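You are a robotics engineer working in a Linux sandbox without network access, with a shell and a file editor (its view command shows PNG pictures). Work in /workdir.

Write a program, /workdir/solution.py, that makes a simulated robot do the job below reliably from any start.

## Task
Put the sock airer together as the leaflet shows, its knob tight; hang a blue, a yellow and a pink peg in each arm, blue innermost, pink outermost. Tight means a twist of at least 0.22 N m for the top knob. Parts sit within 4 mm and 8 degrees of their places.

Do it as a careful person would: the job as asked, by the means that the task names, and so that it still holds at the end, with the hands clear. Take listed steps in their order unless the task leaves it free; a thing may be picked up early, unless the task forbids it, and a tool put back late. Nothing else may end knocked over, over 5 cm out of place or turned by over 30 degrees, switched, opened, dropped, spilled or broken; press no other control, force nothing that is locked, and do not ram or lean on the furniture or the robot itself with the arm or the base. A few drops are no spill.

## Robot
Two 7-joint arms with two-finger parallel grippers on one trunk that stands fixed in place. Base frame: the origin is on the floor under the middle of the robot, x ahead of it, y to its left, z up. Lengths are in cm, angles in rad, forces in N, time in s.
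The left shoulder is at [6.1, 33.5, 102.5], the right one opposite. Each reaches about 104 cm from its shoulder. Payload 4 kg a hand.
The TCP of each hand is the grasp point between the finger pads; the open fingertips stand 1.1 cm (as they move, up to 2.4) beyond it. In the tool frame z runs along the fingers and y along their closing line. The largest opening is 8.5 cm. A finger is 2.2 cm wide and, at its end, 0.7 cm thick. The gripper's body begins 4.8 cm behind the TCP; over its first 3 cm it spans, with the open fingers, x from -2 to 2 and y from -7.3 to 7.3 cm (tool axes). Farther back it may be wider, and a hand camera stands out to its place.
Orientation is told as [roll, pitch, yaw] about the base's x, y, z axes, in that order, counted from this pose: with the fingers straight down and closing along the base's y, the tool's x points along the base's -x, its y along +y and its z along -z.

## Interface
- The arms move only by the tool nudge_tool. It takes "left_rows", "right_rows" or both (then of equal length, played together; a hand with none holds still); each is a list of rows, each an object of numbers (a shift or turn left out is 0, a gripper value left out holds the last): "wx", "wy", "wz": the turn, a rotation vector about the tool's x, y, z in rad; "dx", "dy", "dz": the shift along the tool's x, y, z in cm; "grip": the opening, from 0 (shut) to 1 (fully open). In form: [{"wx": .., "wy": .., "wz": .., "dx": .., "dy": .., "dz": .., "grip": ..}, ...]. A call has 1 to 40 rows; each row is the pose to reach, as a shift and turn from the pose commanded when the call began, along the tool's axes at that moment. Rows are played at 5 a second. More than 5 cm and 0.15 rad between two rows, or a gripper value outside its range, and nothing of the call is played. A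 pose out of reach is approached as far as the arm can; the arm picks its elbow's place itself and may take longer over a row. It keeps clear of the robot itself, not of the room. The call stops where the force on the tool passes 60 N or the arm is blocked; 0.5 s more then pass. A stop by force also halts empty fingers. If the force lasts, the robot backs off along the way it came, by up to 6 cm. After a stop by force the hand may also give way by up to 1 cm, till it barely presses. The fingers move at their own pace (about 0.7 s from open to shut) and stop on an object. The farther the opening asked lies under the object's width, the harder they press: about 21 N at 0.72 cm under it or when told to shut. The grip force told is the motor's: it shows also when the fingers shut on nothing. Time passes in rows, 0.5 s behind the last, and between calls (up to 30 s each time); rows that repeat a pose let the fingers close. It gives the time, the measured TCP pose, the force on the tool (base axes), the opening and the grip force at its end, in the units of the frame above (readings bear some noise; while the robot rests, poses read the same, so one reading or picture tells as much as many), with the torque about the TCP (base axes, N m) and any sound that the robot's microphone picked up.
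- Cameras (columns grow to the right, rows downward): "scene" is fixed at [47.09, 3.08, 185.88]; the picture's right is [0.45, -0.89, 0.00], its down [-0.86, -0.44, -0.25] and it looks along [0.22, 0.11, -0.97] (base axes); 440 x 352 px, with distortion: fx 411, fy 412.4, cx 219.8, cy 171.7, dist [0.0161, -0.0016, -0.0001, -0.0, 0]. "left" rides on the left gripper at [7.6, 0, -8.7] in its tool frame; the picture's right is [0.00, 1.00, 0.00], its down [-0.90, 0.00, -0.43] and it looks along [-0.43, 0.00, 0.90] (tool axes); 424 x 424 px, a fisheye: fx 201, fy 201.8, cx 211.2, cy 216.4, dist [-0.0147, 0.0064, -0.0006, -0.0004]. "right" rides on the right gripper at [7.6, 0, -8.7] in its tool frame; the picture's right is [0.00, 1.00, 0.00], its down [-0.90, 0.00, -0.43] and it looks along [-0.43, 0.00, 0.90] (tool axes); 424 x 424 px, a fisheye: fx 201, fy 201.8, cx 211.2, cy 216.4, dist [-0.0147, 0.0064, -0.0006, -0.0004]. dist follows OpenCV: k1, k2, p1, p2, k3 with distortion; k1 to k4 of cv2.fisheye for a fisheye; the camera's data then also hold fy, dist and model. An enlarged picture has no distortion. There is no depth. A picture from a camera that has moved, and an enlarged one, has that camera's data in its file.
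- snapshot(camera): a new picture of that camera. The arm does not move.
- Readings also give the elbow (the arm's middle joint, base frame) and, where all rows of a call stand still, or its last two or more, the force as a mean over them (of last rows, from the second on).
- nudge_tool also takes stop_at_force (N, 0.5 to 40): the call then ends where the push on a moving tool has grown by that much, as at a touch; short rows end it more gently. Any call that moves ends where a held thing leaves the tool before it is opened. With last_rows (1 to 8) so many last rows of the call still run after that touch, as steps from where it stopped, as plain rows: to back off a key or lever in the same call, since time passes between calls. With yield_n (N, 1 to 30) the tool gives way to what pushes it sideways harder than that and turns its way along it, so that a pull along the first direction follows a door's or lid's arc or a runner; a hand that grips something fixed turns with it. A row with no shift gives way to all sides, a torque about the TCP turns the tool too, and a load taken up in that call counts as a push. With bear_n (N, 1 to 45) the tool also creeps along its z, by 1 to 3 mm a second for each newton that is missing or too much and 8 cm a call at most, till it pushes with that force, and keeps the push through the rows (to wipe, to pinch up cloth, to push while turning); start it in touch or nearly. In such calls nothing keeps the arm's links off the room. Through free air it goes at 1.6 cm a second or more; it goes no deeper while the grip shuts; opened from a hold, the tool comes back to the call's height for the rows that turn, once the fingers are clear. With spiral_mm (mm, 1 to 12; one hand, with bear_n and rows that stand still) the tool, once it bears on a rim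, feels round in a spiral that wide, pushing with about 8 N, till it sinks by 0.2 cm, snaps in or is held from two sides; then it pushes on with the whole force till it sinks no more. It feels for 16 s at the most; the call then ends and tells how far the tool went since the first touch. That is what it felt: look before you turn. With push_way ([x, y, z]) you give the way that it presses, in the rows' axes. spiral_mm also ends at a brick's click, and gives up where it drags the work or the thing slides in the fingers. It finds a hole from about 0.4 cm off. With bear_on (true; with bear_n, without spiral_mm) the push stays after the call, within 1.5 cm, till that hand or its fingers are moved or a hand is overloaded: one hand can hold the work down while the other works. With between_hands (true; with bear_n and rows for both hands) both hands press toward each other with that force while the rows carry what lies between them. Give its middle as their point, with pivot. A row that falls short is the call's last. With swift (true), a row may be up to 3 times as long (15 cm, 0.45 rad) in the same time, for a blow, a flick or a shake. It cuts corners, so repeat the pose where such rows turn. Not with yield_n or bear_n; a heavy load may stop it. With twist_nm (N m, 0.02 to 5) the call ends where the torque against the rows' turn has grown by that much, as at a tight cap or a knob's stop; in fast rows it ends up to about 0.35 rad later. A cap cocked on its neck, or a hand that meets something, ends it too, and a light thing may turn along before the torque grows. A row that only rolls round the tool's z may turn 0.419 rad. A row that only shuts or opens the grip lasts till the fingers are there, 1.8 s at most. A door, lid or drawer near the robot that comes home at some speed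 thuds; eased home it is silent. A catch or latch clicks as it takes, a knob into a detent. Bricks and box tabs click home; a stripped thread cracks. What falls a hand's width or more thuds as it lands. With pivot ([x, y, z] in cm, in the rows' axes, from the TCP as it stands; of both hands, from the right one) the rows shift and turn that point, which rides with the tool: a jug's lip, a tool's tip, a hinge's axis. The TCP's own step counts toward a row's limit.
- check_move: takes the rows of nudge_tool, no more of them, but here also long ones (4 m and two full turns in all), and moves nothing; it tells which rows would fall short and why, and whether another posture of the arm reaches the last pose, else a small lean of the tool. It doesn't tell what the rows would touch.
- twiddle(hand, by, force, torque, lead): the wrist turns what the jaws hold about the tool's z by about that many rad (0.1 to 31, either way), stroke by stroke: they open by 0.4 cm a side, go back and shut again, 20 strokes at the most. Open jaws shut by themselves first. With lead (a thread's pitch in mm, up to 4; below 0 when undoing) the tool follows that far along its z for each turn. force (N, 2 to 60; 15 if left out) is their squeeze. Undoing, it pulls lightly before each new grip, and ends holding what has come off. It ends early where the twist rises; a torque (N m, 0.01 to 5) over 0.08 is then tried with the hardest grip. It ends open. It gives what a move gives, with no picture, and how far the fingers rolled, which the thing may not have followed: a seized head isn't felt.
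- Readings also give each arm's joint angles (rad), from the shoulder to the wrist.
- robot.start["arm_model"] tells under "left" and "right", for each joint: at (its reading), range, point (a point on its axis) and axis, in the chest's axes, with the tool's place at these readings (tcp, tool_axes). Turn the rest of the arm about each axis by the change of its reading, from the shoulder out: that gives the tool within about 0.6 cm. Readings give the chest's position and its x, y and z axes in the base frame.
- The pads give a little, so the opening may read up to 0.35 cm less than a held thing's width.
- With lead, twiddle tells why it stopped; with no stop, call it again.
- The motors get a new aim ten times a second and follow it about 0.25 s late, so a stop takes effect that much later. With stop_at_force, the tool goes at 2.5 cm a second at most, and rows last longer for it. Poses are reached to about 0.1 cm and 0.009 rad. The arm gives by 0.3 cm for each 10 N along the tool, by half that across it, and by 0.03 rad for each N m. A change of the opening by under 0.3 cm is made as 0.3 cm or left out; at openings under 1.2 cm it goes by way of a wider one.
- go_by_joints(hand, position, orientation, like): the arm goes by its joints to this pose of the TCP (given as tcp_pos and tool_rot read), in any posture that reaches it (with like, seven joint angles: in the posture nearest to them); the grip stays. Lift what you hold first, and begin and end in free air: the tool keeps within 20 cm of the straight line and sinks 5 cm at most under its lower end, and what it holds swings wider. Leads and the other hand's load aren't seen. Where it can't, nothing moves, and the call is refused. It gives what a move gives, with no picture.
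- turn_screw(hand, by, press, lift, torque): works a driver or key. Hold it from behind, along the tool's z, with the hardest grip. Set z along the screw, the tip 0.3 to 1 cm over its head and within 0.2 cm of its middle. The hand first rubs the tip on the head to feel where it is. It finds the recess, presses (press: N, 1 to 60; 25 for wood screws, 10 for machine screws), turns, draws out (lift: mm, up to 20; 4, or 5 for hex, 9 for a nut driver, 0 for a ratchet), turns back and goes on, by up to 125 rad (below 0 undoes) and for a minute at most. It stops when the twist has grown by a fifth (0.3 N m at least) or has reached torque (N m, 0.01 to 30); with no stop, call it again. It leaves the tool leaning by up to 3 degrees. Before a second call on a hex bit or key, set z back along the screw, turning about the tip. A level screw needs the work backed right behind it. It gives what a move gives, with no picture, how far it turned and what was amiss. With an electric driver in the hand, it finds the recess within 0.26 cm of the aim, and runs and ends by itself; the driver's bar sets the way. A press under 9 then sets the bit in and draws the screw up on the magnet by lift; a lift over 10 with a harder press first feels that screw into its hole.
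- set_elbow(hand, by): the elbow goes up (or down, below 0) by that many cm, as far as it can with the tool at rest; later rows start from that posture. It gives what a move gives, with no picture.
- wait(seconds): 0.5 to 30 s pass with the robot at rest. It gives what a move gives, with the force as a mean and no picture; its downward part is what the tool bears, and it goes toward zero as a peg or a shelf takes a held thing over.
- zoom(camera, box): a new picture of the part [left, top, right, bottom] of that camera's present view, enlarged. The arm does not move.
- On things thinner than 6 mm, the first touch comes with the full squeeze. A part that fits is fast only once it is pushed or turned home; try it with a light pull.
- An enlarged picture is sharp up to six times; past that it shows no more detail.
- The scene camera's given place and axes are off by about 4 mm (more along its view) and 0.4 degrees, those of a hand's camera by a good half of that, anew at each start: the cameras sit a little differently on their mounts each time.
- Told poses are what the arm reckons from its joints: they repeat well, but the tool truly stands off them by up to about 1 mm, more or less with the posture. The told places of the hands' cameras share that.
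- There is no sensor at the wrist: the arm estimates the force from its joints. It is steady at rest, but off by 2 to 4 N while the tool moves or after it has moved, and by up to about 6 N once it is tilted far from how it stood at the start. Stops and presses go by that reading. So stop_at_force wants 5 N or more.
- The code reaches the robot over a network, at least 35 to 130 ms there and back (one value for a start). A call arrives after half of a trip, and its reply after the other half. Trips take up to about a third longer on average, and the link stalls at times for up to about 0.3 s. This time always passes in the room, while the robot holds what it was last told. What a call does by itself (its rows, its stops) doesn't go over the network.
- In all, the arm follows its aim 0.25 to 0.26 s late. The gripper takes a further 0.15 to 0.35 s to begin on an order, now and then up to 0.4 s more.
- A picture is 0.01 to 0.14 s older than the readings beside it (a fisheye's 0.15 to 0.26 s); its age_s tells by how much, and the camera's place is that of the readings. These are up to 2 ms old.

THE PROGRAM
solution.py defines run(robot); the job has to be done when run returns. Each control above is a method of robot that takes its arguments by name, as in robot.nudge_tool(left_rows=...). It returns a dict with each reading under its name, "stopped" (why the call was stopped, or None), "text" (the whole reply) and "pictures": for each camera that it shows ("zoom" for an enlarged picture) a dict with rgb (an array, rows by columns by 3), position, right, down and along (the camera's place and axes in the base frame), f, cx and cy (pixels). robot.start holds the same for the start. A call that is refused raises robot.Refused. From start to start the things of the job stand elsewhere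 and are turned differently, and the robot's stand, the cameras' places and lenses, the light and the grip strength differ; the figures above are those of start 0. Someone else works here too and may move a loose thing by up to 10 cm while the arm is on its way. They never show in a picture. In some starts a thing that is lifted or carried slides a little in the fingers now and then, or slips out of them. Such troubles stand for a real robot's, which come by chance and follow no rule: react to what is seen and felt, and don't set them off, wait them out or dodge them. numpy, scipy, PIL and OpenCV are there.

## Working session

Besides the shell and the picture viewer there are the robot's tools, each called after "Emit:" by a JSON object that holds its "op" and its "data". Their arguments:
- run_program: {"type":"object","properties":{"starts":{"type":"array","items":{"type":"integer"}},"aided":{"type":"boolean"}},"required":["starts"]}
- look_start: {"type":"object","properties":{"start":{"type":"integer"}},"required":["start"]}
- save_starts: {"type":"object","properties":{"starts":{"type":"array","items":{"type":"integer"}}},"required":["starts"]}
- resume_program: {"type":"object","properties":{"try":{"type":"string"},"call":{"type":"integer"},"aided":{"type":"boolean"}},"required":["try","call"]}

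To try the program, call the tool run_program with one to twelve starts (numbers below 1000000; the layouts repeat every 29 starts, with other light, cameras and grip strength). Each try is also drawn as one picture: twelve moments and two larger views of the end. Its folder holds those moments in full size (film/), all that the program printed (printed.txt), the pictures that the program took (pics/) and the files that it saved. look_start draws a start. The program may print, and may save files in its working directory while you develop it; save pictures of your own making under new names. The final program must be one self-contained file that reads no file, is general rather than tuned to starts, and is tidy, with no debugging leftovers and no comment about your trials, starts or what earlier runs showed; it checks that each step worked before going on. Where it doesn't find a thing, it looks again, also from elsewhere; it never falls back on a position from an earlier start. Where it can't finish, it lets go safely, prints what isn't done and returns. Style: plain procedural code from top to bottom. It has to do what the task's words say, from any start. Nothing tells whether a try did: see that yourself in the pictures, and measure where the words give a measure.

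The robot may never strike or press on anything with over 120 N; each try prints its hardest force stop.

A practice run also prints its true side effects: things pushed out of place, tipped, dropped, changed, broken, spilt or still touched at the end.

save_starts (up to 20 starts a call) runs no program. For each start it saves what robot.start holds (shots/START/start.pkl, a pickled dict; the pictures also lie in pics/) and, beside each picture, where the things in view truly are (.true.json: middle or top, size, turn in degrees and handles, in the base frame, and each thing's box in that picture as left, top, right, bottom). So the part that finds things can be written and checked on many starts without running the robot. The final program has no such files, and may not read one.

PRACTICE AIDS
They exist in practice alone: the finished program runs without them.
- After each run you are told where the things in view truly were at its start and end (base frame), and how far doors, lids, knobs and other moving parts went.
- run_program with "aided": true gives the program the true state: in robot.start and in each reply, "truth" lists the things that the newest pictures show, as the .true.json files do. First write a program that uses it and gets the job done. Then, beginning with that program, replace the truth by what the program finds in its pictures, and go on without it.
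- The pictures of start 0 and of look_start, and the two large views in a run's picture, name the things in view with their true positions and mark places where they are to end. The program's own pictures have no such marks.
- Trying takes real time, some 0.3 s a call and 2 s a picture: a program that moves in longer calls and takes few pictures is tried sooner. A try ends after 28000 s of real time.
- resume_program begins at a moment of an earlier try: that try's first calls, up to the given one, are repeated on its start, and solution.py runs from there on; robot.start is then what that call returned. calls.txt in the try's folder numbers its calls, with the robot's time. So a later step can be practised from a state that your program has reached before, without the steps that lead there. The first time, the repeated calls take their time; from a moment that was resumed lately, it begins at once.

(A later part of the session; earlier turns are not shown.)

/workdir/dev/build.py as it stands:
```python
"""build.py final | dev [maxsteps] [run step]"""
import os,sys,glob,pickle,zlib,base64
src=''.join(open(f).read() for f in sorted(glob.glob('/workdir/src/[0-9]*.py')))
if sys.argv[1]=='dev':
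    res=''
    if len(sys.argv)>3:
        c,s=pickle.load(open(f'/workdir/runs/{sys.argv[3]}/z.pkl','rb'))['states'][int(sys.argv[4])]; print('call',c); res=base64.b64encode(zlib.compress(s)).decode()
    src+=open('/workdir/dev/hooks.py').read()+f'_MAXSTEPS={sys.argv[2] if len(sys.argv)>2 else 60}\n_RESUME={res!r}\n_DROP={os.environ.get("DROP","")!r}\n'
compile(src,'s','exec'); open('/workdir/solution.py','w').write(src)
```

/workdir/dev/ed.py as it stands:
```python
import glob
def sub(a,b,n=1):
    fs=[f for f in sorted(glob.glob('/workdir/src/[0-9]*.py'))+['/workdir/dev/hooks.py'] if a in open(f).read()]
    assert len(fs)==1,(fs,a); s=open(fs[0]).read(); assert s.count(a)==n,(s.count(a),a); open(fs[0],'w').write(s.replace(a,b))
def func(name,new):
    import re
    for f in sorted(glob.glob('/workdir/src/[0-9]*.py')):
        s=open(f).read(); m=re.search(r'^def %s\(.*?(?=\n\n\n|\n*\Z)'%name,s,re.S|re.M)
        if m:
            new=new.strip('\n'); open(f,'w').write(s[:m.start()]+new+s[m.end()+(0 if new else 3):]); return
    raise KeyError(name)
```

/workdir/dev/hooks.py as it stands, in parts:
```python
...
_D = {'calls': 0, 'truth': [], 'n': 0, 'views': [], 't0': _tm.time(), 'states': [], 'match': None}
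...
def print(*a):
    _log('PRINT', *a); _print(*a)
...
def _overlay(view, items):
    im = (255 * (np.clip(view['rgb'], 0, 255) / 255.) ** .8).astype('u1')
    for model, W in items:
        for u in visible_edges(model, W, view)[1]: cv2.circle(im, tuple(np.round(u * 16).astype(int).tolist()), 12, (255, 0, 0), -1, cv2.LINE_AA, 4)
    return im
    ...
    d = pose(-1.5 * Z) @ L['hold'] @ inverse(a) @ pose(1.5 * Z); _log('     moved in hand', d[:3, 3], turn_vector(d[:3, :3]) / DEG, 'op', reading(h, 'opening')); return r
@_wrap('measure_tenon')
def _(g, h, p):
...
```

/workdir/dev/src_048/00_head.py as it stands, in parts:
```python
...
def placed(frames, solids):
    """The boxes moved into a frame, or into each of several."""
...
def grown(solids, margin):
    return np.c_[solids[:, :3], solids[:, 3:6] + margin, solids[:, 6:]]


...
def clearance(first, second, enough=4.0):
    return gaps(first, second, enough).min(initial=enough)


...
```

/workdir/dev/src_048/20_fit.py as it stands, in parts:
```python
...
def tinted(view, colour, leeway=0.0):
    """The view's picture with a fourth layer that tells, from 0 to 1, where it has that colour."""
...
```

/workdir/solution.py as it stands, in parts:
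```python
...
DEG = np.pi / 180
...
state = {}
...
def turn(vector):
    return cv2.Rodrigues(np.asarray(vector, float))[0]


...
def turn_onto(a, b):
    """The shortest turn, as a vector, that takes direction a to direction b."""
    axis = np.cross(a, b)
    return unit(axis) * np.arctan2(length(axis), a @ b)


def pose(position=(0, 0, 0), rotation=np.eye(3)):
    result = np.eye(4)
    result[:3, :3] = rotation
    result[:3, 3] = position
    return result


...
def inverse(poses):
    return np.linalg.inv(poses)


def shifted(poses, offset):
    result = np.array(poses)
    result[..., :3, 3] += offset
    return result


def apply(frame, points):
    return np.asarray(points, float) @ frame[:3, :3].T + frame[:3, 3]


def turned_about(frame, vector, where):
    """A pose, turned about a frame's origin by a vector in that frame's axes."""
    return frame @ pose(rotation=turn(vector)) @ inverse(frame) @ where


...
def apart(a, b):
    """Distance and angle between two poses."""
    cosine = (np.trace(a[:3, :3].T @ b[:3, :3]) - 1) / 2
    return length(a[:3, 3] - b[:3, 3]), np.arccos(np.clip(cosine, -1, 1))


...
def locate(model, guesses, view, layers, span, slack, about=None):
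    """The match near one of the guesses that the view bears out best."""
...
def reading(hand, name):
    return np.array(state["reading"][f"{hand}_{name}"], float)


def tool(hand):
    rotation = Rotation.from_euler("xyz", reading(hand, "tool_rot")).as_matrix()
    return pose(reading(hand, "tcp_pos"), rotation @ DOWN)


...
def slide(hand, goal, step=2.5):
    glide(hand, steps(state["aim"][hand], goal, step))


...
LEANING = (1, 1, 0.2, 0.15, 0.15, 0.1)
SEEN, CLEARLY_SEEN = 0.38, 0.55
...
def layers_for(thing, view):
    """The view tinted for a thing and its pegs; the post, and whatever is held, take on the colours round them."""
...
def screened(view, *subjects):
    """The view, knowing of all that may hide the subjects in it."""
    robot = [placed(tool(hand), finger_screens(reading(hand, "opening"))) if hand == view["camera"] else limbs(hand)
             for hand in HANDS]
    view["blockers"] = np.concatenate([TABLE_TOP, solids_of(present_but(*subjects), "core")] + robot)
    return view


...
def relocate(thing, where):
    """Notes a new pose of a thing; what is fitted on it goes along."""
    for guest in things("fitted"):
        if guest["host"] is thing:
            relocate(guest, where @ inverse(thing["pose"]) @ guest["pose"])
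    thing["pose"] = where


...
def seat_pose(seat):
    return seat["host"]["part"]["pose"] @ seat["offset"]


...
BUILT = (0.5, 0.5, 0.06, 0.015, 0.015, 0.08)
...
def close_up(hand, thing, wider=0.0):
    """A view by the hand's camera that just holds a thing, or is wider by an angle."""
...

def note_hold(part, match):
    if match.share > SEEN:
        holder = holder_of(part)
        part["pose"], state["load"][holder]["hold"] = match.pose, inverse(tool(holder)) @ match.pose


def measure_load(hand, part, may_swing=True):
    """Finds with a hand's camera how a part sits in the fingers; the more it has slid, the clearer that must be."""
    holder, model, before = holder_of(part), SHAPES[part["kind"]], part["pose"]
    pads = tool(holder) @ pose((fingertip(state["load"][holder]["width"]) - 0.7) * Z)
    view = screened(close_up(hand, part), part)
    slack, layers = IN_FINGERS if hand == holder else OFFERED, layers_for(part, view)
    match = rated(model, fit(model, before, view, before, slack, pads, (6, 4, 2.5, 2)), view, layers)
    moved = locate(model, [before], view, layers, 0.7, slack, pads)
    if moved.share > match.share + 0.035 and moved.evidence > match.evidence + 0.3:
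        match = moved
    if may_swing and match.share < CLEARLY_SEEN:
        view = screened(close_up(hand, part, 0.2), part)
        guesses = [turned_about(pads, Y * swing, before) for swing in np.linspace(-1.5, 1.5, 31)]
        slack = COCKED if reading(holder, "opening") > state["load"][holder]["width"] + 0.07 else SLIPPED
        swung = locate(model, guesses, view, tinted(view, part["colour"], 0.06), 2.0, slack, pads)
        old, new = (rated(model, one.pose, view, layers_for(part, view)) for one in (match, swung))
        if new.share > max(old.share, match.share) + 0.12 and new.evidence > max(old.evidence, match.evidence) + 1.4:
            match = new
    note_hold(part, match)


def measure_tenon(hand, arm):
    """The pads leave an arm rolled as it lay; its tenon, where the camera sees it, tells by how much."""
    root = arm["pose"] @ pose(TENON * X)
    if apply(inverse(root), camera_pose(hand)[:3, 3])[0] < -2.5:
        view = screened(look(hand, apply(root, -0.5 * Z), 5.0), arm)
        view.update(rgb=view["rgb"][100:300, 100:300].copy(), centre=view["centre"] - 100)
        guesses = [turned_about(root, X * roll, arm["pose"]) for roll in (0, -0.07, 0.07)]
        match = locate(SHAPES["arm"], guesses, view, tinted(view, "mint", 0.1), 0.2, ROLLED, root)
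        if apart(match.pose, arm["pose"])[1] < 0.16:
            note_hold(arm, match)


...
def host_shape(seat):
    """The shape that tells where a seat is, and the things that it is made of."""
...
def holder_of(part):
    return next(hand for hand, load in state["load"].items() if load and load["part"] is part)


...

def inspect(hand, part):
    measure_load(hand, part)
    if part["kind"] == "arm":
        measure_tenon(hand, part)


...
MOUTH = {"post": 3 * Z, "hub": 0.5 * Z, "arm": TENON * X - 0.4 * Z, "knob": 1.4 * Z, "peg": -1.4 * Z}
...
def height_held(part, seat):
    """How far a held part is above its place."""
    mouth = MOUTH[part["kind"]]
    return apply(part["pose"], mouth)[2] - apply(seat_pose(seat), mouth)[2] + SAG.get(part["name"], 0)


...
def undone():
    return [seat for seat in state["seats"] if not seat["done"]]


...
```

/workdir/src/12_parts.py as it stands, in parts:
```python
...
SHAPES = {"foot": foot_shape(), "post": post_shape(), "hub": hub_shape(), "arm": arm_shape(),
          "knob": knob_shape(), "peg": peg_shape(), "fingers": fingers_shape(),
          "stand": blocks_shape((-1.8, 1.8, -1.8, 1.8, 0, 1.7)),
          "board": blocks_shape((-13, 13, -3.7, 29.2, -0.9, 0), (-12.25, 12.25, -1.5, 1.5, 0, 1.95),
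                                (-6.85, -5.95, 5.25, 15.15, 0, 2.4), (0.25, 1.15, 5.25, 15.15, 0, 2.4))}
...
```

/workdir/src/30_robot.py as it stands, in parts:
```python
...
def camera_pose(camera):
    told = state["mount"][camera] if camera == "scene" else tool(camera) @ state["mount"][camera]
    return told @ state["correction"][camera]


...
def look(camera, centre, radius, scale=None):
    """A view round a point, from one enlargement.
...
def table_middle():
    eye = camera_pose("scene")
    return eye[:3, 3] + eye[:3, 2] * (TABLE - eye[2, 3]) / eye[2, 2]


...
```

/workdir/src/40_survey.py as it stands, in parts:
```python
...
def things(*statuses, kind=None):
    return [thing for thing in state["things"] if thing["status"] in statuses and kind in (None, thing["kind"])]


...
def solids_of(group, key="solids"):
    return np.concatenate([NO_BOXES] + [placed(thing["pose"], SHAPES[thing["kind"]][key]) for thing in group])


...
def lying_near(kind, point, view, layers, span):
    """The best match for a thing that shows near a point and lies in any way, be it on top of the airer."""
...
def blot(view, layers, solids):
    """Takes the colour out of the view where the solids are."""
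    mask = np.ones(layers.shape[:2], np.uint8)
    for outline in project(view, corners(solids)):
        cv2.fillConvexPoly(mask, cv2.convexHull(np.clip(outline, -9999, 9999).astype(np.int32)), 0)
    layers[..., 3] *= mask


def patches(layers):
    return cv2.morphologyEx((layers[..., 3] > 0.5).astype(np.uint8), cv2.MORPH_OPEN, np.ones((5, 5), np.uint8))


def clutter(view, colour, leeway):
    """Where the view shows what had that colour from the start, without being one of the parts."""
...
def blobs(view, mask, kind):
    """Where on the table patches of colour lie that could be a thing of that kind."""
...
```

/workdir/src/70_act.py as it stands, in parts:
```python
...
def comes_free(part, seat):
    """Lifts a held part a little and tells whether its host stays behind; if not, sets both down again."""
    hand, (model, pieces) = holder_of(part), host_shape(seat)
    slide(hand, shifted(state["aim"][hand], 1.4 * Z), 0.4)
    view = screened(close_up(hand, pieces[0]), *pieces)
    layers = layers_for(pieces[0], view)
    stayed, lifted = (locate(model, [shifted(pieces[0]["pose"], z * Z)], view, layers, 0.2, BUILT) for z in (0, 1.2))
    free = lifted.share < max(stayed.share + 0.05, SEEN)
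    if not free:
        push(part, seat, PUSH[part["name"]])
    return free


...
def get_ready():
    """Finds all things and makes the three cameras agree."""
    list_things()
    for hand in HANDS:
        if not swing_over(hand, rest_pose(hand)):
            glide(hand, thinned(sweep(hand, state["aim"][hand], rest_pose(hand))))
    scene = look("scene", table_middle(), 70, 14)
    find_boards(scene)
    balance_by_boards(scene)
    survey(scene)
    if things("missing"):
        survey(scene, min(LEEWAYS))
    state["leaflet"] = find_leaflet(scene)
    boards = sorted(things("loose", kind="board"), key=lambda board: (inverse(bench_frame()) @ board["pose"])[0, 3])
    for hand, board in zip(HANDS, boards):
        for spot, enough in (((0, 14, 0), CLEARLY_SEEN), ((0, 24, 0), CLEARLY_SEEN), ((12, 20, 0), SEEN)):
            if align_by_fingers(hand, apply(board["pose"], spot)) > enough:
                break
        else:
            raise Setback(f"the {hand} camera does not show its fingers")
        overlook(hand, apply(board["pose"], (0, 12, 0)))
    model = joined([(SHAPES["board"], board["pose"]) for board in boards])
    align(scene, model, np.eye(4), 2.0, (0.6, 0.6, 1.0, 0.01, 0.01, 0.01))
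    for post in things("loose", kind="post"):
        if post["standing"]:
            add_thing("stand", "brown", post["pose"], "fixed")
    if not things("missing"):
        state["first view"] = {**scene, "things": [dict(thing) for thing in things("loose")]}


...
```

```bash
cd /workdir; cat > /tmp/e.py <<'E'
import sys; sys.path.insert(0,'dev')
from ed import *
sub('''def inspect(hand, part):
    measure_load(hand, part)
    if part["kind"] == "arm":
        measure_tenon(hand, part)
''','''def inspect(hand, part):
    measure_load(hand, part)
    if part["kind"] == "arm":
        measure_roll(hand, part)
''')
sub('''def measure_tenon(hand, arm):
    """The pads leave an arm rolled as it lay; its tenon, where the camera sees it, tells by how much."""
    root''','''def measure_roll(hand, arm):
    """The pads may leave an arm rolled as it lay; the opening tells whether, and the tenon, if seen, by how much."""
    load = state["load"][hand]
    across, up = load["hold"][1, 1:3]
    if abs(across) > 0.92 and reading(hand, "opening") < load["width"] + 0.025:
        note_hold(arm, arm["pose"] @ pose(rotation=turn(X * np.arctan(up / across))))
    root''')
sub('''        if apart(match.pose, arm["pose"])[1] < 0.16:
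            note_hold(arm, match)''','''        if match.share > SEEN and apart(match.pose, arm["pose"])[1] < 0.16:
            note_hold(arm, match.pose)''')
sub('''def note_hold(part, match):
    if match.share > SEEN:
        holder = holder_of(part)
        part["pose"], state["load"][holder]["hold"] = match.pose, inverse(tool(holder)) @ match.pose
''','''def note_hold(part, where):
    holder = holder_of(part)
    part["pose"], state["load"][holder]["hold"] = where, inverse(tool(holder)) @ where
''')
sub('''            match = new
    note_hold(part, match)
''','''            match = new
    if match.share > SEEN:
        note_hold(part, match.pose)
''')
E
python /tmp/e.py; sed -i "s/_wrap('measure_tenon')/_wrap('measure_roll')/" dev/hooks.py; grep -n "note_hold\|measure_tenon" src/*.py dev/hooks.py
python - <<'E'
import pickle,numpy as np
z=pickle.load(open('/workdir/runs/049_start315/z.pkl','rb'))
V={v['n']:v for v in z['views']}
arm=V[78]['match'][2]; hub=V[73]['match'][2]
open('/tmp/t.txt','w').write(f'''
def build():
    part=state['things'][18]; hub=state['things'][4]; relocate(hub,np.array({hub.tolist()}))
    part.update(status='held',pose=np.array({arm.tolist()})); state['aim']['left']=tool('left')
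    state['load']['left']={{'part':part,'width':2.2,'hold':inverse(tool('left'))@part['pose']}}
    seat=min([s for s in undone() if s['name']=='arm'],key=lambda s:apart(seat_pose(s),part['pose'])[0]); part['seat']=seat
    hand,(model,pieces)='left',host_shape(seat)
    for k in range(5):
        if k: slide(hand, shifted(state["aim"][hand], 0.7 * Z), 0.4)
        view = screened(close_up(hand, pieces[0]), *pieces); layers = layers_for(pieces[0], view)
        ims=[]
        for z,span,slack in ((0,.2,BUILT),(1.2,.2,BUILT),(0,1.,BUILT),(max(.7*k-.2,0),1.,LEANING)):
            m=locate(model,[shifted(pieces[0]['pose'],z*Z)],view,layers,span,slack)
            print(k,z,span,'q%.2f e%.1f'%(m.share,m.evidence),m.pose[:3,3]-hub['pose'][:3,3],'t%.1f'%(np.arccos(m.pose[2,2])/DEG)); ims.append(_overlay(view,[(model,m.pose)]))
        cv2.imwrite('t%d.png'%k,np.hstack(ims[2:])[...,::-1])
        measure_load(hand,part); print('  arm',height_held(part,seat),np.arccos(part['pose'][2,2])/DEG,reading(hand,'force'),[(u['name'],u['centre'],u['tilt']) for u in _D['truth'] if u['name'][-3:] in 'hub,ost,oot'])
    raise KeyboardInterrupt
''')
E
python dev/build.py dev 5 049_start315 5; cat /tmp/t.txt >> solution.py; sed -n '286,296p' runs/049_start315/calls.txt | cut -c1-150
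```

```text
src/60_move.py:153:def note_hold(part, where):
src/60_move.py:177:        note_hold(part, match.pose)
src/60_move.py:185:        note_hold(arm, arm["pose"] @ pose(rotation=turn(X * np.arctan(up / across))))
src/60_move.py:193:            note_hold(arm, match.pose)
call 171
286 477.9 s nudge_tool
287 478.0 s zoom
288 479.3 s nudge_tool
289 481.5 s nudge_tool
290 481.7 s zoom
291 482.9 s nudge_tool
292 484.9 s nudge_tool
293 485.1 s zoom
294 487.8 s nudge_tool
295 491.3 s nudge_tool
296 492.7 s nudge_tool
```

Emit:
{"op": "resume_program", "data": {"try": "049_start315", "call": 290, "aided": true}}

```text
start 315: the program ran to its end; ended at 500 s after 18 calls; force stops 0; side effects: airer arm is still touched; picture: runs/050_start315/film.png
truly, at the start (base frame, cm): airer foot middle [68.8, 15.5, 74.6], turned 45.0 degrees; square post middle [80.6, 44.1, 81.8], turned -89.0 degrees; square hub middle [80.8, -7.5, 74.0], turned -80.0 degrees; slotted arm middle [64.9, 36.2, 73.0], turned -81.0 degrees; slotted arm middle [70.8, 51.8, 74.7], turned -89.0 degrees; slotted arm middle [65.3, -16.7, 74.1], turned -63.0 degrees; slotted arm middle [73.1, -19.5, 74.5], turned 98.0 degrees; pink airer peg middle [57.8, 59.4, 75.9], turned -89.0 degrees; blue airer peg middle [57.8, 55.2, 75.9], turned -89.0 degrees; yellow airer peg middle [57.9, 51.0, 75.9], turned -89.0 degrees; yellow airer peg middle [57.9, 46.8, 75.9], turned -89.0 degrees; pink airer peg middle [57.9, 42.6, 75.9], turned -89.0 degrees; blue airer peg middle [58.0, 38.4, 75.9], turned -89.0 degrees; yellow airer peg middle [58.1, -3.0, 75.9], turned -90.0 degrees; pink airer peg middle [58.1, -7.2, 75.9], turned -90.0 degrees; blue airer peg middle [58.1,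 -11.4, 75.9], turned -90.0 degrees
truly, at the end (base frame, cm): airer foot middle [68.8, 15.5, 74.6], turned 45.0 degrees; square post middle [68.8, 15.6, 83.2], turned -135.0 degrees; square hub middle [68.8, 15.7, 88.8], turned -44.0 degrees; slotted arm middle [74.4, 21.5, 89.0], turned 45.0 degrees; slotted arm middle [63.1, 21.4, 89.0], turned 136.0 degrees; slotted arm middle [74.8, 9.8, 92.3], turned -43.0 degrees; slotted arm middle [73.1, -19.5, 74.5], turned 98.0 degrees; pink airer peg middle [57.8, 59.4, 75.9], turned -89.0 degrees; blue airer peg middle [57.8, 55.2, 75.9], turned -89.0 degrees; yellow airer peg middle [57.9, 51.0, 75.9], turned -89.0 degrees; yellow airer peg middle [57.9, 46.8, 75.9], turned -89.0 degrees; pink airer peg middle [57.9, 42.6, 75.9], turned -89.0 degrees; blue airer peg middle [58.0, 38.4, 75.9], turned -89.0 degrees; yellow airer peg middle [58.1, -3.0, 75.9], turned -90.0 degrees; pink airer peg middle [58.1, -7.2, 75.9], turned -90.0 degrees; blue airer peg middle [58.1, -11.4, 75.9], turned -90.0 degrees
0 0 0.2 q0.52 e5.0 [ 0.16 -0.14  0.  ] t0.7
0 1.2 0.2 q0.39 e2.7 [ 0.22 -0.3   1.2 ] t0.7
0 0 1.0 q0.52 e5.0 [ 0.16 -0.14  0.  ] t0.7
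0 0 1.0 q0.49 e3.2 [-1.19  1.15 -0.15] t12.7
  arm 1.2011737902601567 10.426685158601222 [2.2 1.4 3.4] [('airer foot', [68.8, 15.5, 74.6], 0), ('square post', [68.9, 15.5, 83.2], 1), ('square hub', [69.0, 15.6, 88.8], 2)]
1 0 0.2 q0.55 e5.2 [ 0.08 -0.03 -0.  ] t0.5
1 1.2 0.2 q0.35 e2.2 [ 0.17 -0.18  1.2 ] t0.6
1 0 1.0 q0.55 e5.2 [ 0.08 -0.03 -0.  ] t0.5
1 0.49999999999999994 1.0 q0.52 e5.0 [ 0.15 -0.05  0.45] t3.0
  arm 1.6584118592236337 10.060141940197676 [ 1.2  2.8 -2.5] [('airer foot', [68.8, 15.5, 74.6], 0), ('square post', [68.9, 15.5, 83.2], 1), ('square hub', [69.0, 15.5, 89.2], 2)]
2 0 0.2 q0.52 e5.0 [-0.08  0.16  0.  ] t0.6
2 1.2 0.2 q0.42 e2.9 [ 0.01 -0.06  1.2 ] t0.6
2 0 1.0 q0.52 e5.0 [-0.08  0.16  0.  ] t0.6
2 1.2 1.0 q0.40 e3.0 [-0.05  0.    1.17] t3.1
  arm 2.4626041111193047 10.17252719537191 [1.2 2.2 0.4] [('airer foot', [68.8, 15.5, 74.6], 0), ('square post', [68.8, 15.6, 83.2], 1), ('square hub', [68.8, 15.7, 88.8], 3)]
3 0 0.2 q0.49 e4.7 [-0.09  0.15  0.  ] t0.6
3 1.2 0.2 q0.42 e3.2 [ 0.02 -0.11  1.2 ] t0.5
3 0 1.0 q0.49 e4.7 [-0.09  0.15 -0.  ] t0.6
3 1.8999999999999997 1.0 q0.51 e2.9 [-1.57  0.74  1.69] t15.3
  arm 3.1466822754000106 10.190781192901909 [ 1.5  1.6 -0.3] [('airer foot', [68.8, 15.5, 74.6], 0), ('square post', [68.8, 15.6, 83.2], 1), ('square hub', [68.8, 15.7, 88.8], 3)]
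4 0 0.2 q0.57 e5.7 [-0.1   0.14 -0.  ] t0.5
4 1.2 0.2 q0.39 e2.9 [-0.01 -0.11  1.2 ] t0.5
4 0 1.0 q0.57 e5.7 [-0.1   0.14 -0.  ] t0.5
4 2.5999999999999996 1.0 q0.55 e4.2 [-1.71  0.61  2.49] t10.3
  arm 3.8401575895918683 10.327678450121576 [1.6 2.4 0. ] [('airer foot', [68.8, 15.5, 74.6], 0), ('square post', [68.8, 15.6, 83.2], 1), ('square hub', [68.8, 15.7, 88.8], 3)]
cut short
```

```bash
cd /workdir; python - <<'E'
import cv2,numpy as np
ims=[cv2.imread(f'runs/050_start315/t{k}.png')[:,:400] for k in (0,2,4)]
cv2.imwrite('pics/a.png',np.hstack(ims))
E
rm -rf runs/050*/pics
```

```text
(no output)
```

View /workdir/pics/a.png

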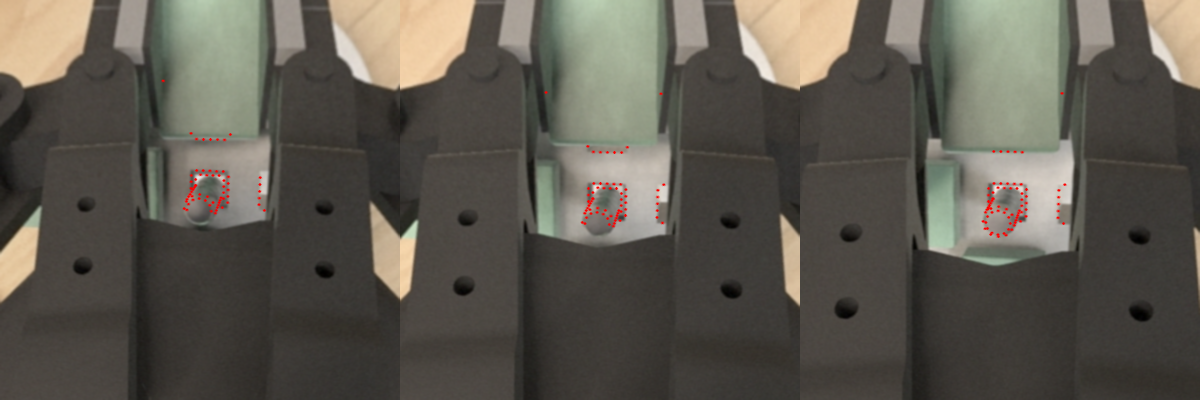

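```bash
cd /workdir; python - <<'E'
s=open('/tmp/t.txt').read()
head=s[:s.index("    for k in range(5):")]
open('/tmp/t2.txt','w').write(head+'''
    def tell(tag):
        measure_load(hand,part); print(tag,'h%.2f t%.1f'%(height_held(part,seat),np.arccos(part['pose'][2,2])/DEG),reading(hand,'force'),[(u['name'],u['centre'],u['tilt']) for u in _D['truth'] if u['name'][-3:] in 'hub' or (u['name'][-3:]=='arm' and u['centre'][1]<12 and u['centre'][2]>80)])
    tell('start')
    lean = turn_onto(part["pose"][:3, 2], Z)
    slide(hand, turned_about(pose(apply(seat_pose(seat), MOUTH['arm'])), lean, state["aim"][hand]), 0.4)
    tell('straight')
    for k in range(3):
        slide(hand, shifted(state["aim"][hand], 0.7 * Z), 0.4); tell('up')
    raise KeyboardInterrupt
''')
E
python dev/build.py dev 5 049_start315 5; cat /tmp/t2.txt >> solution.py
```

```text
call 171
```

Emit:
{"op": "resume_program", "data": {"try": "049_start315", "call": 290, "aided": true}}

```text
start 315: the program ran to its end; ended at 493 s after 13 calls; force stops 0; side effects: airer arm is still touched; picture: runs/051_start315/film.png
truly, at the start (base frame, cm): airer foot middle [68.8, 15.5, 74.6], turned 45.0 degrees; square post middle [80.6, 44.1, 81.8], turned -89.0 degrees; square hub middle [80.8, -7.5, 74.0], turned -80.0 degrees; slotted arm middle [64.9, 36.2, 73.0], turned -81.0 degrees; slotted arm middle [70.8, 51.8, 74.7], turned -89.0 degrees; slotted arm middle [65.3, -16.7, 74.1], turned -63.0 degrees; slotted arm middle [73.1, -19.5, 74.5], turned 98.0 degrees; pink airer peg middle [57.8, 59.4, 75.9], turned -89.0 degrees; blue airer peg middle [57.8, 55.2, 75.9], turned -89.0 degrees; yellow airer peg middle [57.9, 51.0, 75.9], turned -89.0 degrees;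 yellow airer peg middle [57.9, 46.8, 75.9], turned -89.0 degrees; pink airer peg middle [57.9, 42.6, 75.9], turned -89.0 degrees; blue airer peg middle [58.0, 38.4, 75.9], turned -89.0 degrees; yellow airer peg middle [58.1, -3.0, 75.9], turned -90.0 degrees; pink airer peg middle [58.1, -7.2, 75.9], turned -90.0 degrees; blue airer peg middle [58.1, -11.4, 75.9], turned -90.0 degrees
truly, at the end (base frame, cm): airer foot middle [68.8, 15.5, 74.6], turned 45.0 degrees; square post middle [68.8, 15.5, 83.2], turned -134.0 degrees; square hub middle [68.8, 15.6, 88.8], turned -44.0 degrees; slotted arm middle [74.4, 21.4, 89.0], turned 46.0 degrees; slotted arm middle [63.1, 21.2, 89.1], turned 136.0 degrees; slotted arm middle [74.7, 10.0, 92.7], turned -43.0 degrees; slotted arm middle [73.1, -19.5, 74.5], turned 98.0 degrees; pink airer peg middle [57.8, 59.4, 75.9], turned -89.0 degrees; blue airer peg middle [57.8, 55.2, 75.9], turned -89.0 degrees; yellow airer peg middle [57.9, 51.0, 75.9], turned -89.0 degrees; yellow airer peg middle [57.9, 46.8, 75.9], turned -89.0 degrees; pink airer peg middle [57.9, 42.6, 75.9], turned -89.0 degrees; blue airer peg middle [58.0, 38.4, 75.9], turned -89.0 degrees; yellow airer peg middle [58.1, -3.0, 75.9], turned -90.0 degrees; pink airer peg middle [58.1, -7.2, 75.9], turned -90.0 degrees; blue airer peg middle [58.1, -11.4, 75.9], turned -90.0 degrees
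start h1.18 t10.4 [2.5 1.3 3.6] [('square hub', [68.9, 15.6, 88.8], 2), ('slotted arm', [74.8, 9.9, 89.6], 12)]
straight h1.24 t0.8 [ 0.9  3.5 -0.9] [('square hub', [68.9, 15.5, 88.8], 1), ('slotted arm', [74.7, 10.0, 90.6], 5)]
up h1.97 t0.6 [ 0.9  3.  -1.5] [('square hub', [68.8, 15.6, 88.8], 2), ('slotted arm', [74.7, 10.0, 91.3], 5)]
up h2.67 t0.8 [ 0.7  3.1 -1. ] [('square hub', [68.8, 15.6, 88.8], 2), ('slotted arm', [74.7, 10.0, 92.0], 5)]
up h3.39 t0.8 [ 1.   3.1 -0.9] [('square hub', [68.8, 15.6, 88.8], 2), ('slotted arm', [74.7, 10.0, 92.7], 5)]
cut short
```

```bash
cd /workdir; rm -rf runs/051*/pics; cat > /tmp/e.py <<'E'
import sys; sys.path.insert(0,'dev')
from ed import *
sub('''    hand, (model, pieces) = holder_of(part), host_shape(seat)
    slide(hand, shifted(state["aim"][hand], 1.4 * Z), 0.4)
''','''    hand, (model, pieces) = holder_of(part), host_shape(seat)
    if part["kind"] == "arm":
        # A tenon that leans is jammed until it is set upright.
        mouth = pose(apply(seat_pose(seat), MOUTH["arm"]))
        slide(hand, turned_about(mouth, turn_onto(part["pose"][:3, 2], Z), state["aim"][hand]), 0.4)
    slide(hand, shifted(state["aim"][hand], 1.4 * Z), 0.4)
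''')
E
python /tmp/e.py; dev/lg 049_start319 240 470 170 | grep -v "moved in" | head -70
```

```text
 243 426 press None left [-0.02 -0.02 0.05] F [0.9 2.2 1.1] 
 244 426 v52 loose right q0.59 e7.2 arm#17 [72.43 -30.04 73.48] y-149.1 t51.8
 247 431 v53 load right q0.79 e14.0 arm#17 [72.6 -30.14 75.63] y-148.7 t51.3
 247 431 way arm right cost 7.3 HANDOVER g0 at [0.24 -2.5 0.] z [-0.05 1. -0.] y [-0. 0. 1.] hold 0.2
 250 438 v54 load right q0.79 e13.8 arm#17 [72.61 -10.02 102.56] y-84.3 t68.8
 253 446 v55 load left q0.82 e18.9 arm#17 [72.59 -10.08 102.56] y-83.0 t69.0
 257 454 press None left [0.05 -0.02 0.07] F [1.8 2.5 -5.2] 
 258 454 v56 load left q0.74 e12.5 arm#17 [72.58 -10. 102.57] y-82.6 t68.3
 261 459 CONTORTED right [1.34 1.91 1.93 2.35 0.17 -1.19 0.68] [0.54 0.75 0. 2.32 0. -1.53 2.19]
 261 459 route right n [11, 128, 8] room 2.5 (2.5 2.5) strain [0.7, 1.6, 0.0] cpu 0.1
 263 470 ! go_by_joints right None None [34.79, -58.45, 111.97] F [2.3, 1.3, 0.9] M [-0.15, 0.39, 0.02]
 267 474 v57 load left q0.71 e14.5 arm#17 [72.56 -10.03 102.51] y-83.3 t68.6
 268 474 v58 tenon left q0.53 e3.4 arm#17 [72.54 -10.03 102.52] y-83.3 t68.5
 268 474 rolled by -1.6
 268 474 way arm left cost 1.5 g0 at [-5.11 -0.06 2.06] z [0.01 0.02 -1.] y [0. 1. 0.02] hold 0.4
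 268 474 route left n [3, 66, 12] room 0.8 (2.5 1.4) strain [0.3, 0.9, 0.9] cpu 0.6
 271 482 v59 host left q0.77 e20.5 hub#4 [63.19 13.5 88.82] y1.3 t0.2
 272 482 v60 load left q0.73 e14.8 arm#17 [54. 11.1 92.65] y-178.7 t0.7
 276 490 press None left [0. 0.01 0.05] F [3. 0.3 -1.2] off seat [0.02 0.05 1.24]
 277 490 v61 load left q0.69 e13.2 arm#17 [55.21 13.37 90.56] y-178.9 t0.4
 278 493 press None left [0.13 0.01 1.42] F [3.1 0.4 -0.3] off seat [0.15 0.06 0.08]
 279 493 v62 load left q0.71 e12.6 arm#17 [55.34 13.38 89.38] y-178.9 t0.6
 282 496 v63 host left q0.66 e17.0 hub#4 [62.97 13.52 88.81] y1.0 t0.8
 283 496 v64 seated left q0.80 e18.0 arm#17 [54.99 13.39 89.01] y-179.0 t2.3
 283 496 rise 0.00
 283 496 STEP 7 arm 1 real 1215 cpu 207
 283 496 way arm left cost inf g0 at [-3.33 0. -1.33] z [-0.97 0. 0.26] y [0. 1. 0.] hold 0.6
 291 504 survey s65 left cpu 3 missing []
 291 504 PRINT Trying again: no hand can take the arm.
 291 504 route left n [3, 82, 3] room 2.5 (2.5 2.5) strain [inf, 1.1, 0.0] cpu 0.4
 319 515 survey s66 scene cpu 15 missing []
 319 515 STEP 8 arm 1 real 1265 cpu 228
 319 515 way arm left cost inf g0 at [-3.33 0. -1.33] z [-0.97 0. 0.26] y [0. 1. 0.] hold 0.6
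 326 542 survey s67 left cpu 4 missing ['arm']
 326 542 PRINT Trying again: no hand can take the arm.
 356 556 survey s68 scene cpu 66 missing []
 356 556 STEP 9 arm 1 real 1388 cpu 300
 356 556 way arm left cost inf g0 at [-3.33 0. -1.33] z [-0.97 0. 0.26] y [0. 1. 0.] hold 0.6
 365 599 survey s69 left cpu 4 missing ['arm']
 365 599 PRINT Trying again: no hand can take the arm.
 365 599 route left n [3, 82, 3] room 2.5 (2.5 2.5) strain [inf, 1.1, 0.0] cpu 0.4
 393 611 survey s70 scene cpu 47 missing []
 393 611 STEP 10 arm 1 real 1506 cpu 354
 393 611 way arm left cost inf g0 at [-3.33 0. -1.33] z [-0.97 0. 0.26] y [0. 1. 0.] hold 0.6
 400 651 survey s71 left cpu 4 missing ['arm']
 400 651 PRINT Trying again: no hand can take the arm.
 400 651 route left n [3, 65, 3] room 2.5 (2.5 2.5) strain [inf, 1.1, 0.0] cpu 0.4
 430 665 survey s72 scene cpu 57 missing []
 430 665 STEP 11 arm 1 real 1650 cpu 418
 430 665 way arm left cost 4.0 g90 at [-5.7 0. 2.23] z [0.26 0. -0.97] y [0. 1. 0.] hold 0.9
 436 708 v73 loose left q0.81 e20.0 arm#20 [73.05 48.11 74.71] y-87.0 t0.5
 436 708 way arm left cost 5.1 g96 at [-5.2 0. 2.13] z [0. 0. -1.] y [0. 1. 0.] hold 0.6
 439 712 v74 loose left q0.86 e23.1 arm#20 [73.04 48.1 74.69] y-87.0 t0.3
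 443 720 press None left [0.02 0.03 -0.03] F [2.9 -0.2 -0.8] 
 444 720 v75 loose left q0.83 e17.8 arm#20 [73.07 48.06 74.68] y-87.1 t0.2
 447 725 v76 load left q0.69 e13.2 arm#20 [73.03 48.12 76.87] y-87.1 t0.0
 448 725 v77 tenon left q0.45 e1.7 arm#20 [73.02 48.12 76.87] y-87.1 t0.4
 448 725 rolled by -0.5
 448 725 way arm left cost 2.8 g0 at [-5.19 -0.02 2.18] z [0. 0.01 -1.] y [0. 1. 0.01] hold 0.6
 452 737 v78 host left q0.79 e17.3 hub#4 [62.96 13.52 88.83] y1.2 t0.5
 453 737 v79 load left q0.65 e12.1 arm#20 [73.38 13.73 92.66] y1.5 t0.8
 457 744 press None left [0.04 0. -0.03] F [3.2 -0.1 -1.6] off seat [0.02 -0.04 1.17]
 458 744 v80 load left q0.67 e12.8 arm#20 [70.98 13.64 90.58] y0.9 t0.1
 459 748 press None left [0.23 -0.01 1.19] F [2.6 0.8 -1.2] off seat [0.23 -0.05 -0.05]
 460 748 v81 load left q0.65 e12.1 arm#20 [71.18 13.62 89.35] y1.0 t0.3
 463 752 v82 host left q0.78 e15.3 hub#4 [63.21 13.53 88.81] y0.9 t0.1
 464 752 v83 seated left q0.77 e17.3 arm#20 [71.21 13.64 89.21] y0.9 t0.8
 464 752 rise 0.00
 464 752 STEP 12 knob 1 real 1750 cpu 426
 464 752 way knob right cost 2.6 g117 at [-0.85 0.23 2.55] z [0.48 -0.13 -0.87] y [-0.26 -0.97 -0.] hold 0.1
```

```bash
cd /workdir; python - <<'E'
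import pickle,numpy as np,sys
np.set_printoptions(precision=1,suppress=True)
z=pickle.load(open('/workdir/runs/049_start319/z.pkl','rb'))
for k in (0,1,3,7,8,9,10,11):
    s=pickle.loads(z['states'][k][1]); print(k,[(t['number'],t['status'][0],t['pose'][:3,3]) for t in s['things'] if t['kind']=='arm'])
E
ls runs/049_start319; dev/lg 049_start319 0 75 170 | head -20
```

```text
0 [(17, 'l', array([ 72.8, -30.8,  74. ])), (18, 'l', array([ 71. , -14.5,  75.7])), (19, 'l', array([67.5, 47.9, 75.8])), (20, 'l', array([73. , 48.2, 75.7]))]
1 [(17, 'l', array([ 72.8, -30.8,  74. ])), (18, 'l', array([ 71. , -14.5,  75.7])), (19, 'l', array([67.5, 47.9, 75.8])), (20, 'l', array([73. , 48.2, 75.7]))]
3 [(17, 'l', array([ 72.8, -30.8,  74. ])), (18, 'l', array([ 71. , -14.5,  75.7])), (19, 'l', array([67.5, 47.9, 75.8])), (20, 'l', array([73. , 48.2, 75.7]))]
7 [(17, 'f', array([55. , 13.4, 90.2])), (18, 'f', array([63.1,  5.5, 90.3])), (19, 'f', array([62.8, 21.5, 90.3])), (20, 'l', array([106.5,  32.7,  73.6]))]
8 [(17, 'f', array([54.9, 13.3, 90.2])), (18, 'f', array([63. ,  5.5, 90.3])), (19, 'f', array([62.7, 21.5, 90.3])), (20, 'l', array([108.4,  33. ,  74.4]))]
9 [(17, 'f', array([54.9, 13.3, 90.2])), (18, 'f', array([63. ,  5.5, 90.3])), (19, 'f', array([62.7, 21.5, 90.3])), (20, 'l', array([106.1,  32.6,  74.1]))]
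10 [(17, 'f', array([54.9, 13.3, 90.2])), (18, 'f', array([63. ,  5.5, 90.3])), (19, 'f', array([62.7, 21.5, 90.3])), (20, 'l', array([108.3,  33. ,  74.6]))]
11 [(17, 'f', array([54.9, 13.3, 90.2])), (18, 'f', array([63. ,  5.5, 90.3])), (19, 'f', array([62.7, 21.5, 90.3])), (20, 'l', array([73. , 48.1, 76.1]))]
calls.txt
film
film.png
first.pkl
log.txt
printed.txt
s1.jpg
s2.jpg
s3.jpg
s40.jpg
s65.jpg
s66.jpg
s67.jpg
s67.pkl
s68.jpg
s69.jpg
s69.pkl
s70.jpg
s71.jpg
s71.pkl
s72.jpg
solution.py
z.pkl
 1 9 ! go_by_joints left None None [17.96, 69.61, 106.51] F [1.0, 0.5, -0.3] M [0.04, 0.37, 0.09]
 3 18 ! go_by_joints right None None [34.75, -58.45, 106.51] F [1.5, 0.9, 0.6] M [-0.02, 0.39, 0.13]
 30 19 survey s1 scene cpu 59 missing []
 34 58 ALIGN left 0.74 [0.02 0. 0.16] [-0.01 0.03 -0.]
 41 62 survey s2 left cpu 5 missing []
 47 79 ALIGN right 0.71 [0.12 -0.11 -0.15] [0.05 0.02 -0.04]
 54 82 survey s3 right cpu 11 missing []
 54 82 ALIGN scene 0.82 [0.38 -0.23 0.57] [0.35 -0.21 -0.25]
 54 82 STEP 0 foot 1 real 559 cpu 114
 54 82 way foot left cost 0.3 g21 at [0. 0. 4.81] z [0. 0. -1.] y [-0. -1. -0.] hold 0.0
 60 112 v4 loose left q0.85 e25.9 foot#2 [71.83 19.22 74.6] y10.0 t0.0
 60 112 way foot left cost 0.4 g21 at [0. 0. 4.81] z [0. 0. -1.] y [-0. -1. -0.] hold 0.0
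 63 115 v5 loose left q0.89 e26.9 foot#2 [71.83 19.23 74.6] y10.4 t0.0
 67 122 press None left [0.01 0.03 -0.01] F [1. 0.7 -1.2] 
 68 122 v6 loose left q0.87 e24.3 foot#2 [71.85 19.21 74.6] y9.9 t0.0
 73 133 v7 loose left q0.84 e24.6 foot#2 [63.16 13.53 74.6] y1.2 t0.0
 73 133 STEP 1 post 1 real 615 cpu 118
 73 133 way post left cost 1.7 g6 at [0. -0.51 13.71] z [0. 0.26 -0.97] y [1. 0. 0.] hold 0.1
```

```bash
cd /workdir; dev/lg 049_start319 150 205 170 | grep -v "moved in" | tail -22; python - <<'E'
import cv2,numpy as np
ims=[cv2.resize(cv2.imread(f'/workdir/runs/049_start319/s{k}.jpg')[300:1500,300:1600],None,fx=.55,fy=.55,interpolation=cv2.INTER_AREA) for k in (40,68)]
cv2.imwrite('/workdir/pics/a.png',np.hstack(ims))
E
```

```text
 153 276 press None left [-0.04 -0.01 -0.04] F [2.6 0.4 -0.7] off seat [0.06 -0.06 1.17]
 154 276 v32 load left q0.68 e13.4 arm#19 [63. 21.43 90.53] y91.3 t0.2
 155 279 press None left [0.03 -0.01 1.27] F [2.1 1.2 0.7] off seat [0.14 -0.08 0.02]
 156 279 v33 load left q0.72 e13.9 arm#19 [63.09 21.42 89.36] y91.3 t0.3
 159 283 v34 host left q0.78 e30.4 hub#4 [63.17 13.74 88.82] y1.1 t1.2
 160 283 v35 seated left q0.82 e18.6 arm#19 [63.05 21.73 88.98] y91.1 t2.2
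 160 283 rise 0.00
 160 283 STEP 4 arm 3 real 857 cpu 139
 160 283 way arm left cost 3.4 g96 at [-5.2 0. 2.13] z [0. 0. -1.] y [0. 1. 0.] hold 0.6
 164 294 v36 loose left q0.85 e22.7 arm#20 [73.06 48.15 74.69] y-86.9 t0.1
 168 302 press None left [0.01 0.01 -0.03] F [2.4 1.2 -1.] 
 169 302 v37 loose left q0.83 e18.3 arm#20 [73.06 48.14 74.67] y-87.1 t0.1
 172 306 v38 load left q0.65 e12.0 arm#20 [73.09 48.18 76.86] y-87.2 t0.1
 173 306 v39 tenon left q0.48 e2.5 arm#20 [73.11 48.17 76.86] y-87.2 t0.4
 173 306 rolled by -0.4
 173 306 way arm left cost 1.1 g0 at [-5.21 -0.04 2.22] z [-0. 0.01 -1.] y [-0. 1. 0.01] hold 0.6
 174 310 ! row 4 the held thing left the tool; the commanded pose is now the measured one None [73.78, 48.4, 83.78] F [3.2, 1.6, -1.3] M [-0.2, 0.54, 0.06]
 174 310 PRINT Trying again: the arm left the left hand.
 202 316 survey s40 scene cpu 44 missing []
 202 316 STEP 5 arm 3 real 971 cpu 190
 202 316 way arm left cost 3.6 g90 at [-5.7 0. 2.23] z [0.26 0. -0.97] y [0. 1. 0.] hold 0.9
```

View /workdir/pics/a.png

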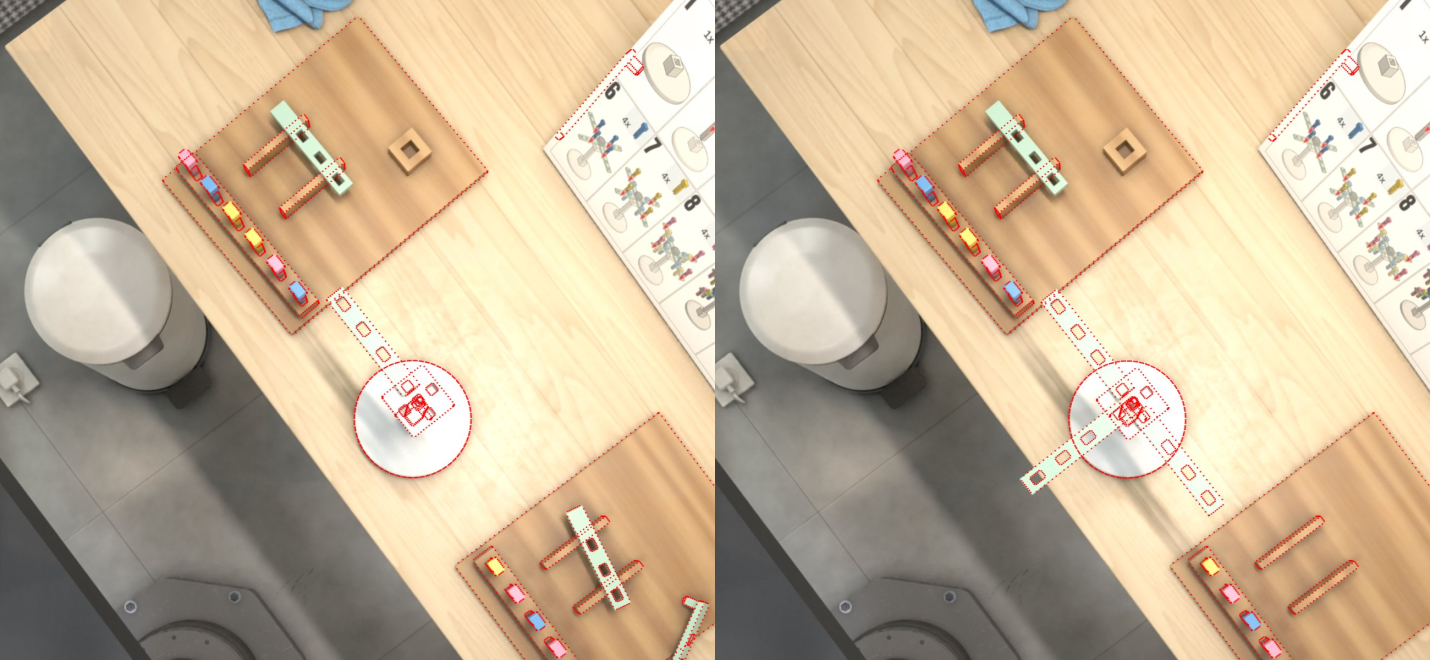

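```bash
cd /workdir; python dev/build.py final; cat > /tmp/d.py <<'E'
import pickle,numpy as np,cv2,sys,time
sys.path.insert(0,'/workdir'); import solution as S
np.set_printoptions(precision=2,suppress=True)
d='/workdir/runs/049_start319/'
z=pickle.load(open(d+'z.pkl','rb')); first=pickle.load(open(d+'first.pkl','rb')); first['rgb']=first['rgb'].astype('f4'); first.pop('chroma')
S.state.update(pickle.loads(z['states'][5][1])); S.state['first view']=first
t=S.state['things'][20]; t['status']='missing'
im=cv2.imread(d+'s40.jpg')[...,::-1]/255.; eye=S.camera_pose('scene')
S.enlargement=lambda c,t,cols,rows: np.full((rows[1]-rows[0],cols[1]-cols[0],3),np.nan)
v=S.look('scene',S.table_middle(),70,14); v['rgb']=(255*im**1.25).astype('f4')
for lee in (0,.06,-.05):
    layers=S.tinted(v,'mint',lee); S.blot(v,layers,S.grown(S.solids_of(t for t in S.things('loose','fitted') if t['colour']=='mint'),.35))
    fresh=1-S.clutter(v,'mint',lee)
    for p,span in S.blobs(v,fresh*S.patches(layers),'arm'):
        m=S.lying_near('arm',p,S.screened(v),layers,span); print(lee,p,'%.1f'%span,'q%.2f e%.1f'%(m.share,m.evidence),m.pose[:3,3],S.clearance(S.placed(m.pose,S.SHAPES['arm']['solids']),S.state['leaflet']))
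    if lee==0: cv2.imwrite('/workdir/pics/a.png',cv2.resize((np.dstack([S.patches(layers),fresh*S.patches(layers),1-fresh])*255).astype('u1')[300:1500,300:1800],None,fx=.4,fy=.4))
E
OMP_NUM_THREADS=1 OPENBLAS_NUM_THREADS=1 python /tmp/d.py
```

```text
0 [63.48  9.85 73.9 ] 2.0 q0.39 e1.5 [63.95 12.55 73.94] 4.0
0 [61.86 18.62 73.9 ] 6.3 q0.40 e1.5 [64.41 12.19 73.33] 4.0
0 [100.89  13.77  73.9 ] 6.1 q0.25 e-4.6 [101.35  20.06  73.29] -2.6370842510148975
0 [100.01  16.64  73.9 ] 6.5 q0.24 e-3.7 [104.13  21.78  74.42] -4.8271083251474
0 [101.24  21.    73.9 ] 5.6 q0.46 e4.2 [106.37  22.7   74.05] -2.5123813184132215
0 [100.4   24.77  73.9 ] 6.3 q0.43 e2.7 [106.26  24.73  74.84] -3.7487628741322645
0 [73.36 48.33 73.9 ] 5.9 q0.77 e19.7 [72.99 48.05 76.03] 4.0
0 [101.45  29.22  73.9 ] 5.6 q0.57 e7.0 [105.91  32.45  73.93] -2.621816172743485
0 [73.06 54.42 73.9 ] 7.0 q0.77 e19.6 [72.99 48.05 76.03] 4.0
0.06 [ 74.41 -49.97  73.9 ] 3.4 q0.26 e-4.5 [ 74.73 -54.67  73.57] 4.0
0.06 [ 81.93 -53.45  73.9 ] 2.7 q0.23 e-4.9 [ 85.95 -54.9   73.33] 4.0
0.06 [61.78 10.94 73.9 ] 2.0 q0.37 e1.5 [63.62 11.59 73.43] 4.0
0.06 [61.88 18.07 73.9 ] 5.8 q0.33 e1.9 [61.84 12.18 91.06] 4.0
0.06 [99.66 -3.59 73.9 ] 6.7 q0.34 e1.6 [102.34   1.4   74.16] -3.3091611292955596
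0.06 [100.17   0.07  73.9 ] 5.9 q0.38 e4.0 [102.41   5.5   75.58] -6.066579354581038
0.06 [101.38   4.43  73.9 ] 4.8 q0.43 e3.3 [107.29   4.97  74.92] -1.6748518013229843
0.06 [99.55  8.34 73.9 ] 6.6 q0.40 e3.6 [103.11   7.74  73.67] -3.2508091710069307
0.06 [99.58 16.5  73.9 ] 6.1 q0.35 e1.5 [101.24  13.26  75.43] -4.688195113168488
0.06 [100.72  20.9   73.9 ] 5.1 q0.48 e5.3 [106.39  22.65  74.81] -2.5555902327102067
0.06 [47.66 62.75 73.9 ] 3.9 q0.21 e-5.9 [49.26 62.18 74.24] 4.0
0.06 [73.36 48.38 73.9 ] 5.8 q0.83 e22.3 [72.99 48.05 76.04] 4.0
0.06 [101.13  29.19  73.9 ] 5.0 q0.78 e15.0 [105.81  32.39  74.62] -2.393339208767845
0.06 [73.02 54.43 73.9 ] 6.9 q0.83 e22.3 [72.99 48.05 76.04] 4.0
-0.05 [63.53  8.91 73.9 ] 2.0 q0.27 e-0.8 [63.58 11.73 73.33] 4.0
-0.05 [61.84 18.97 73.9 ] 6.7 q0.32 e-0.7 [60.72 12.95 93.37] 4.0
-0.05 [101.64  21.61  73.9 ] 6.1 q0.40 e0.8 [106.41  22.86  74.81] -1.6578825816356777
-0.05 [101.07  24.64  73.9 ] 6.2 q0.40 e0.9 [109.63  25.27  73.87] -3.679814580335224
-0.05 [101.89  29.87  73.9 ] 6.2 q0.34 e1.8 [107.72  32.05  74.26] -2.829794325709822
```

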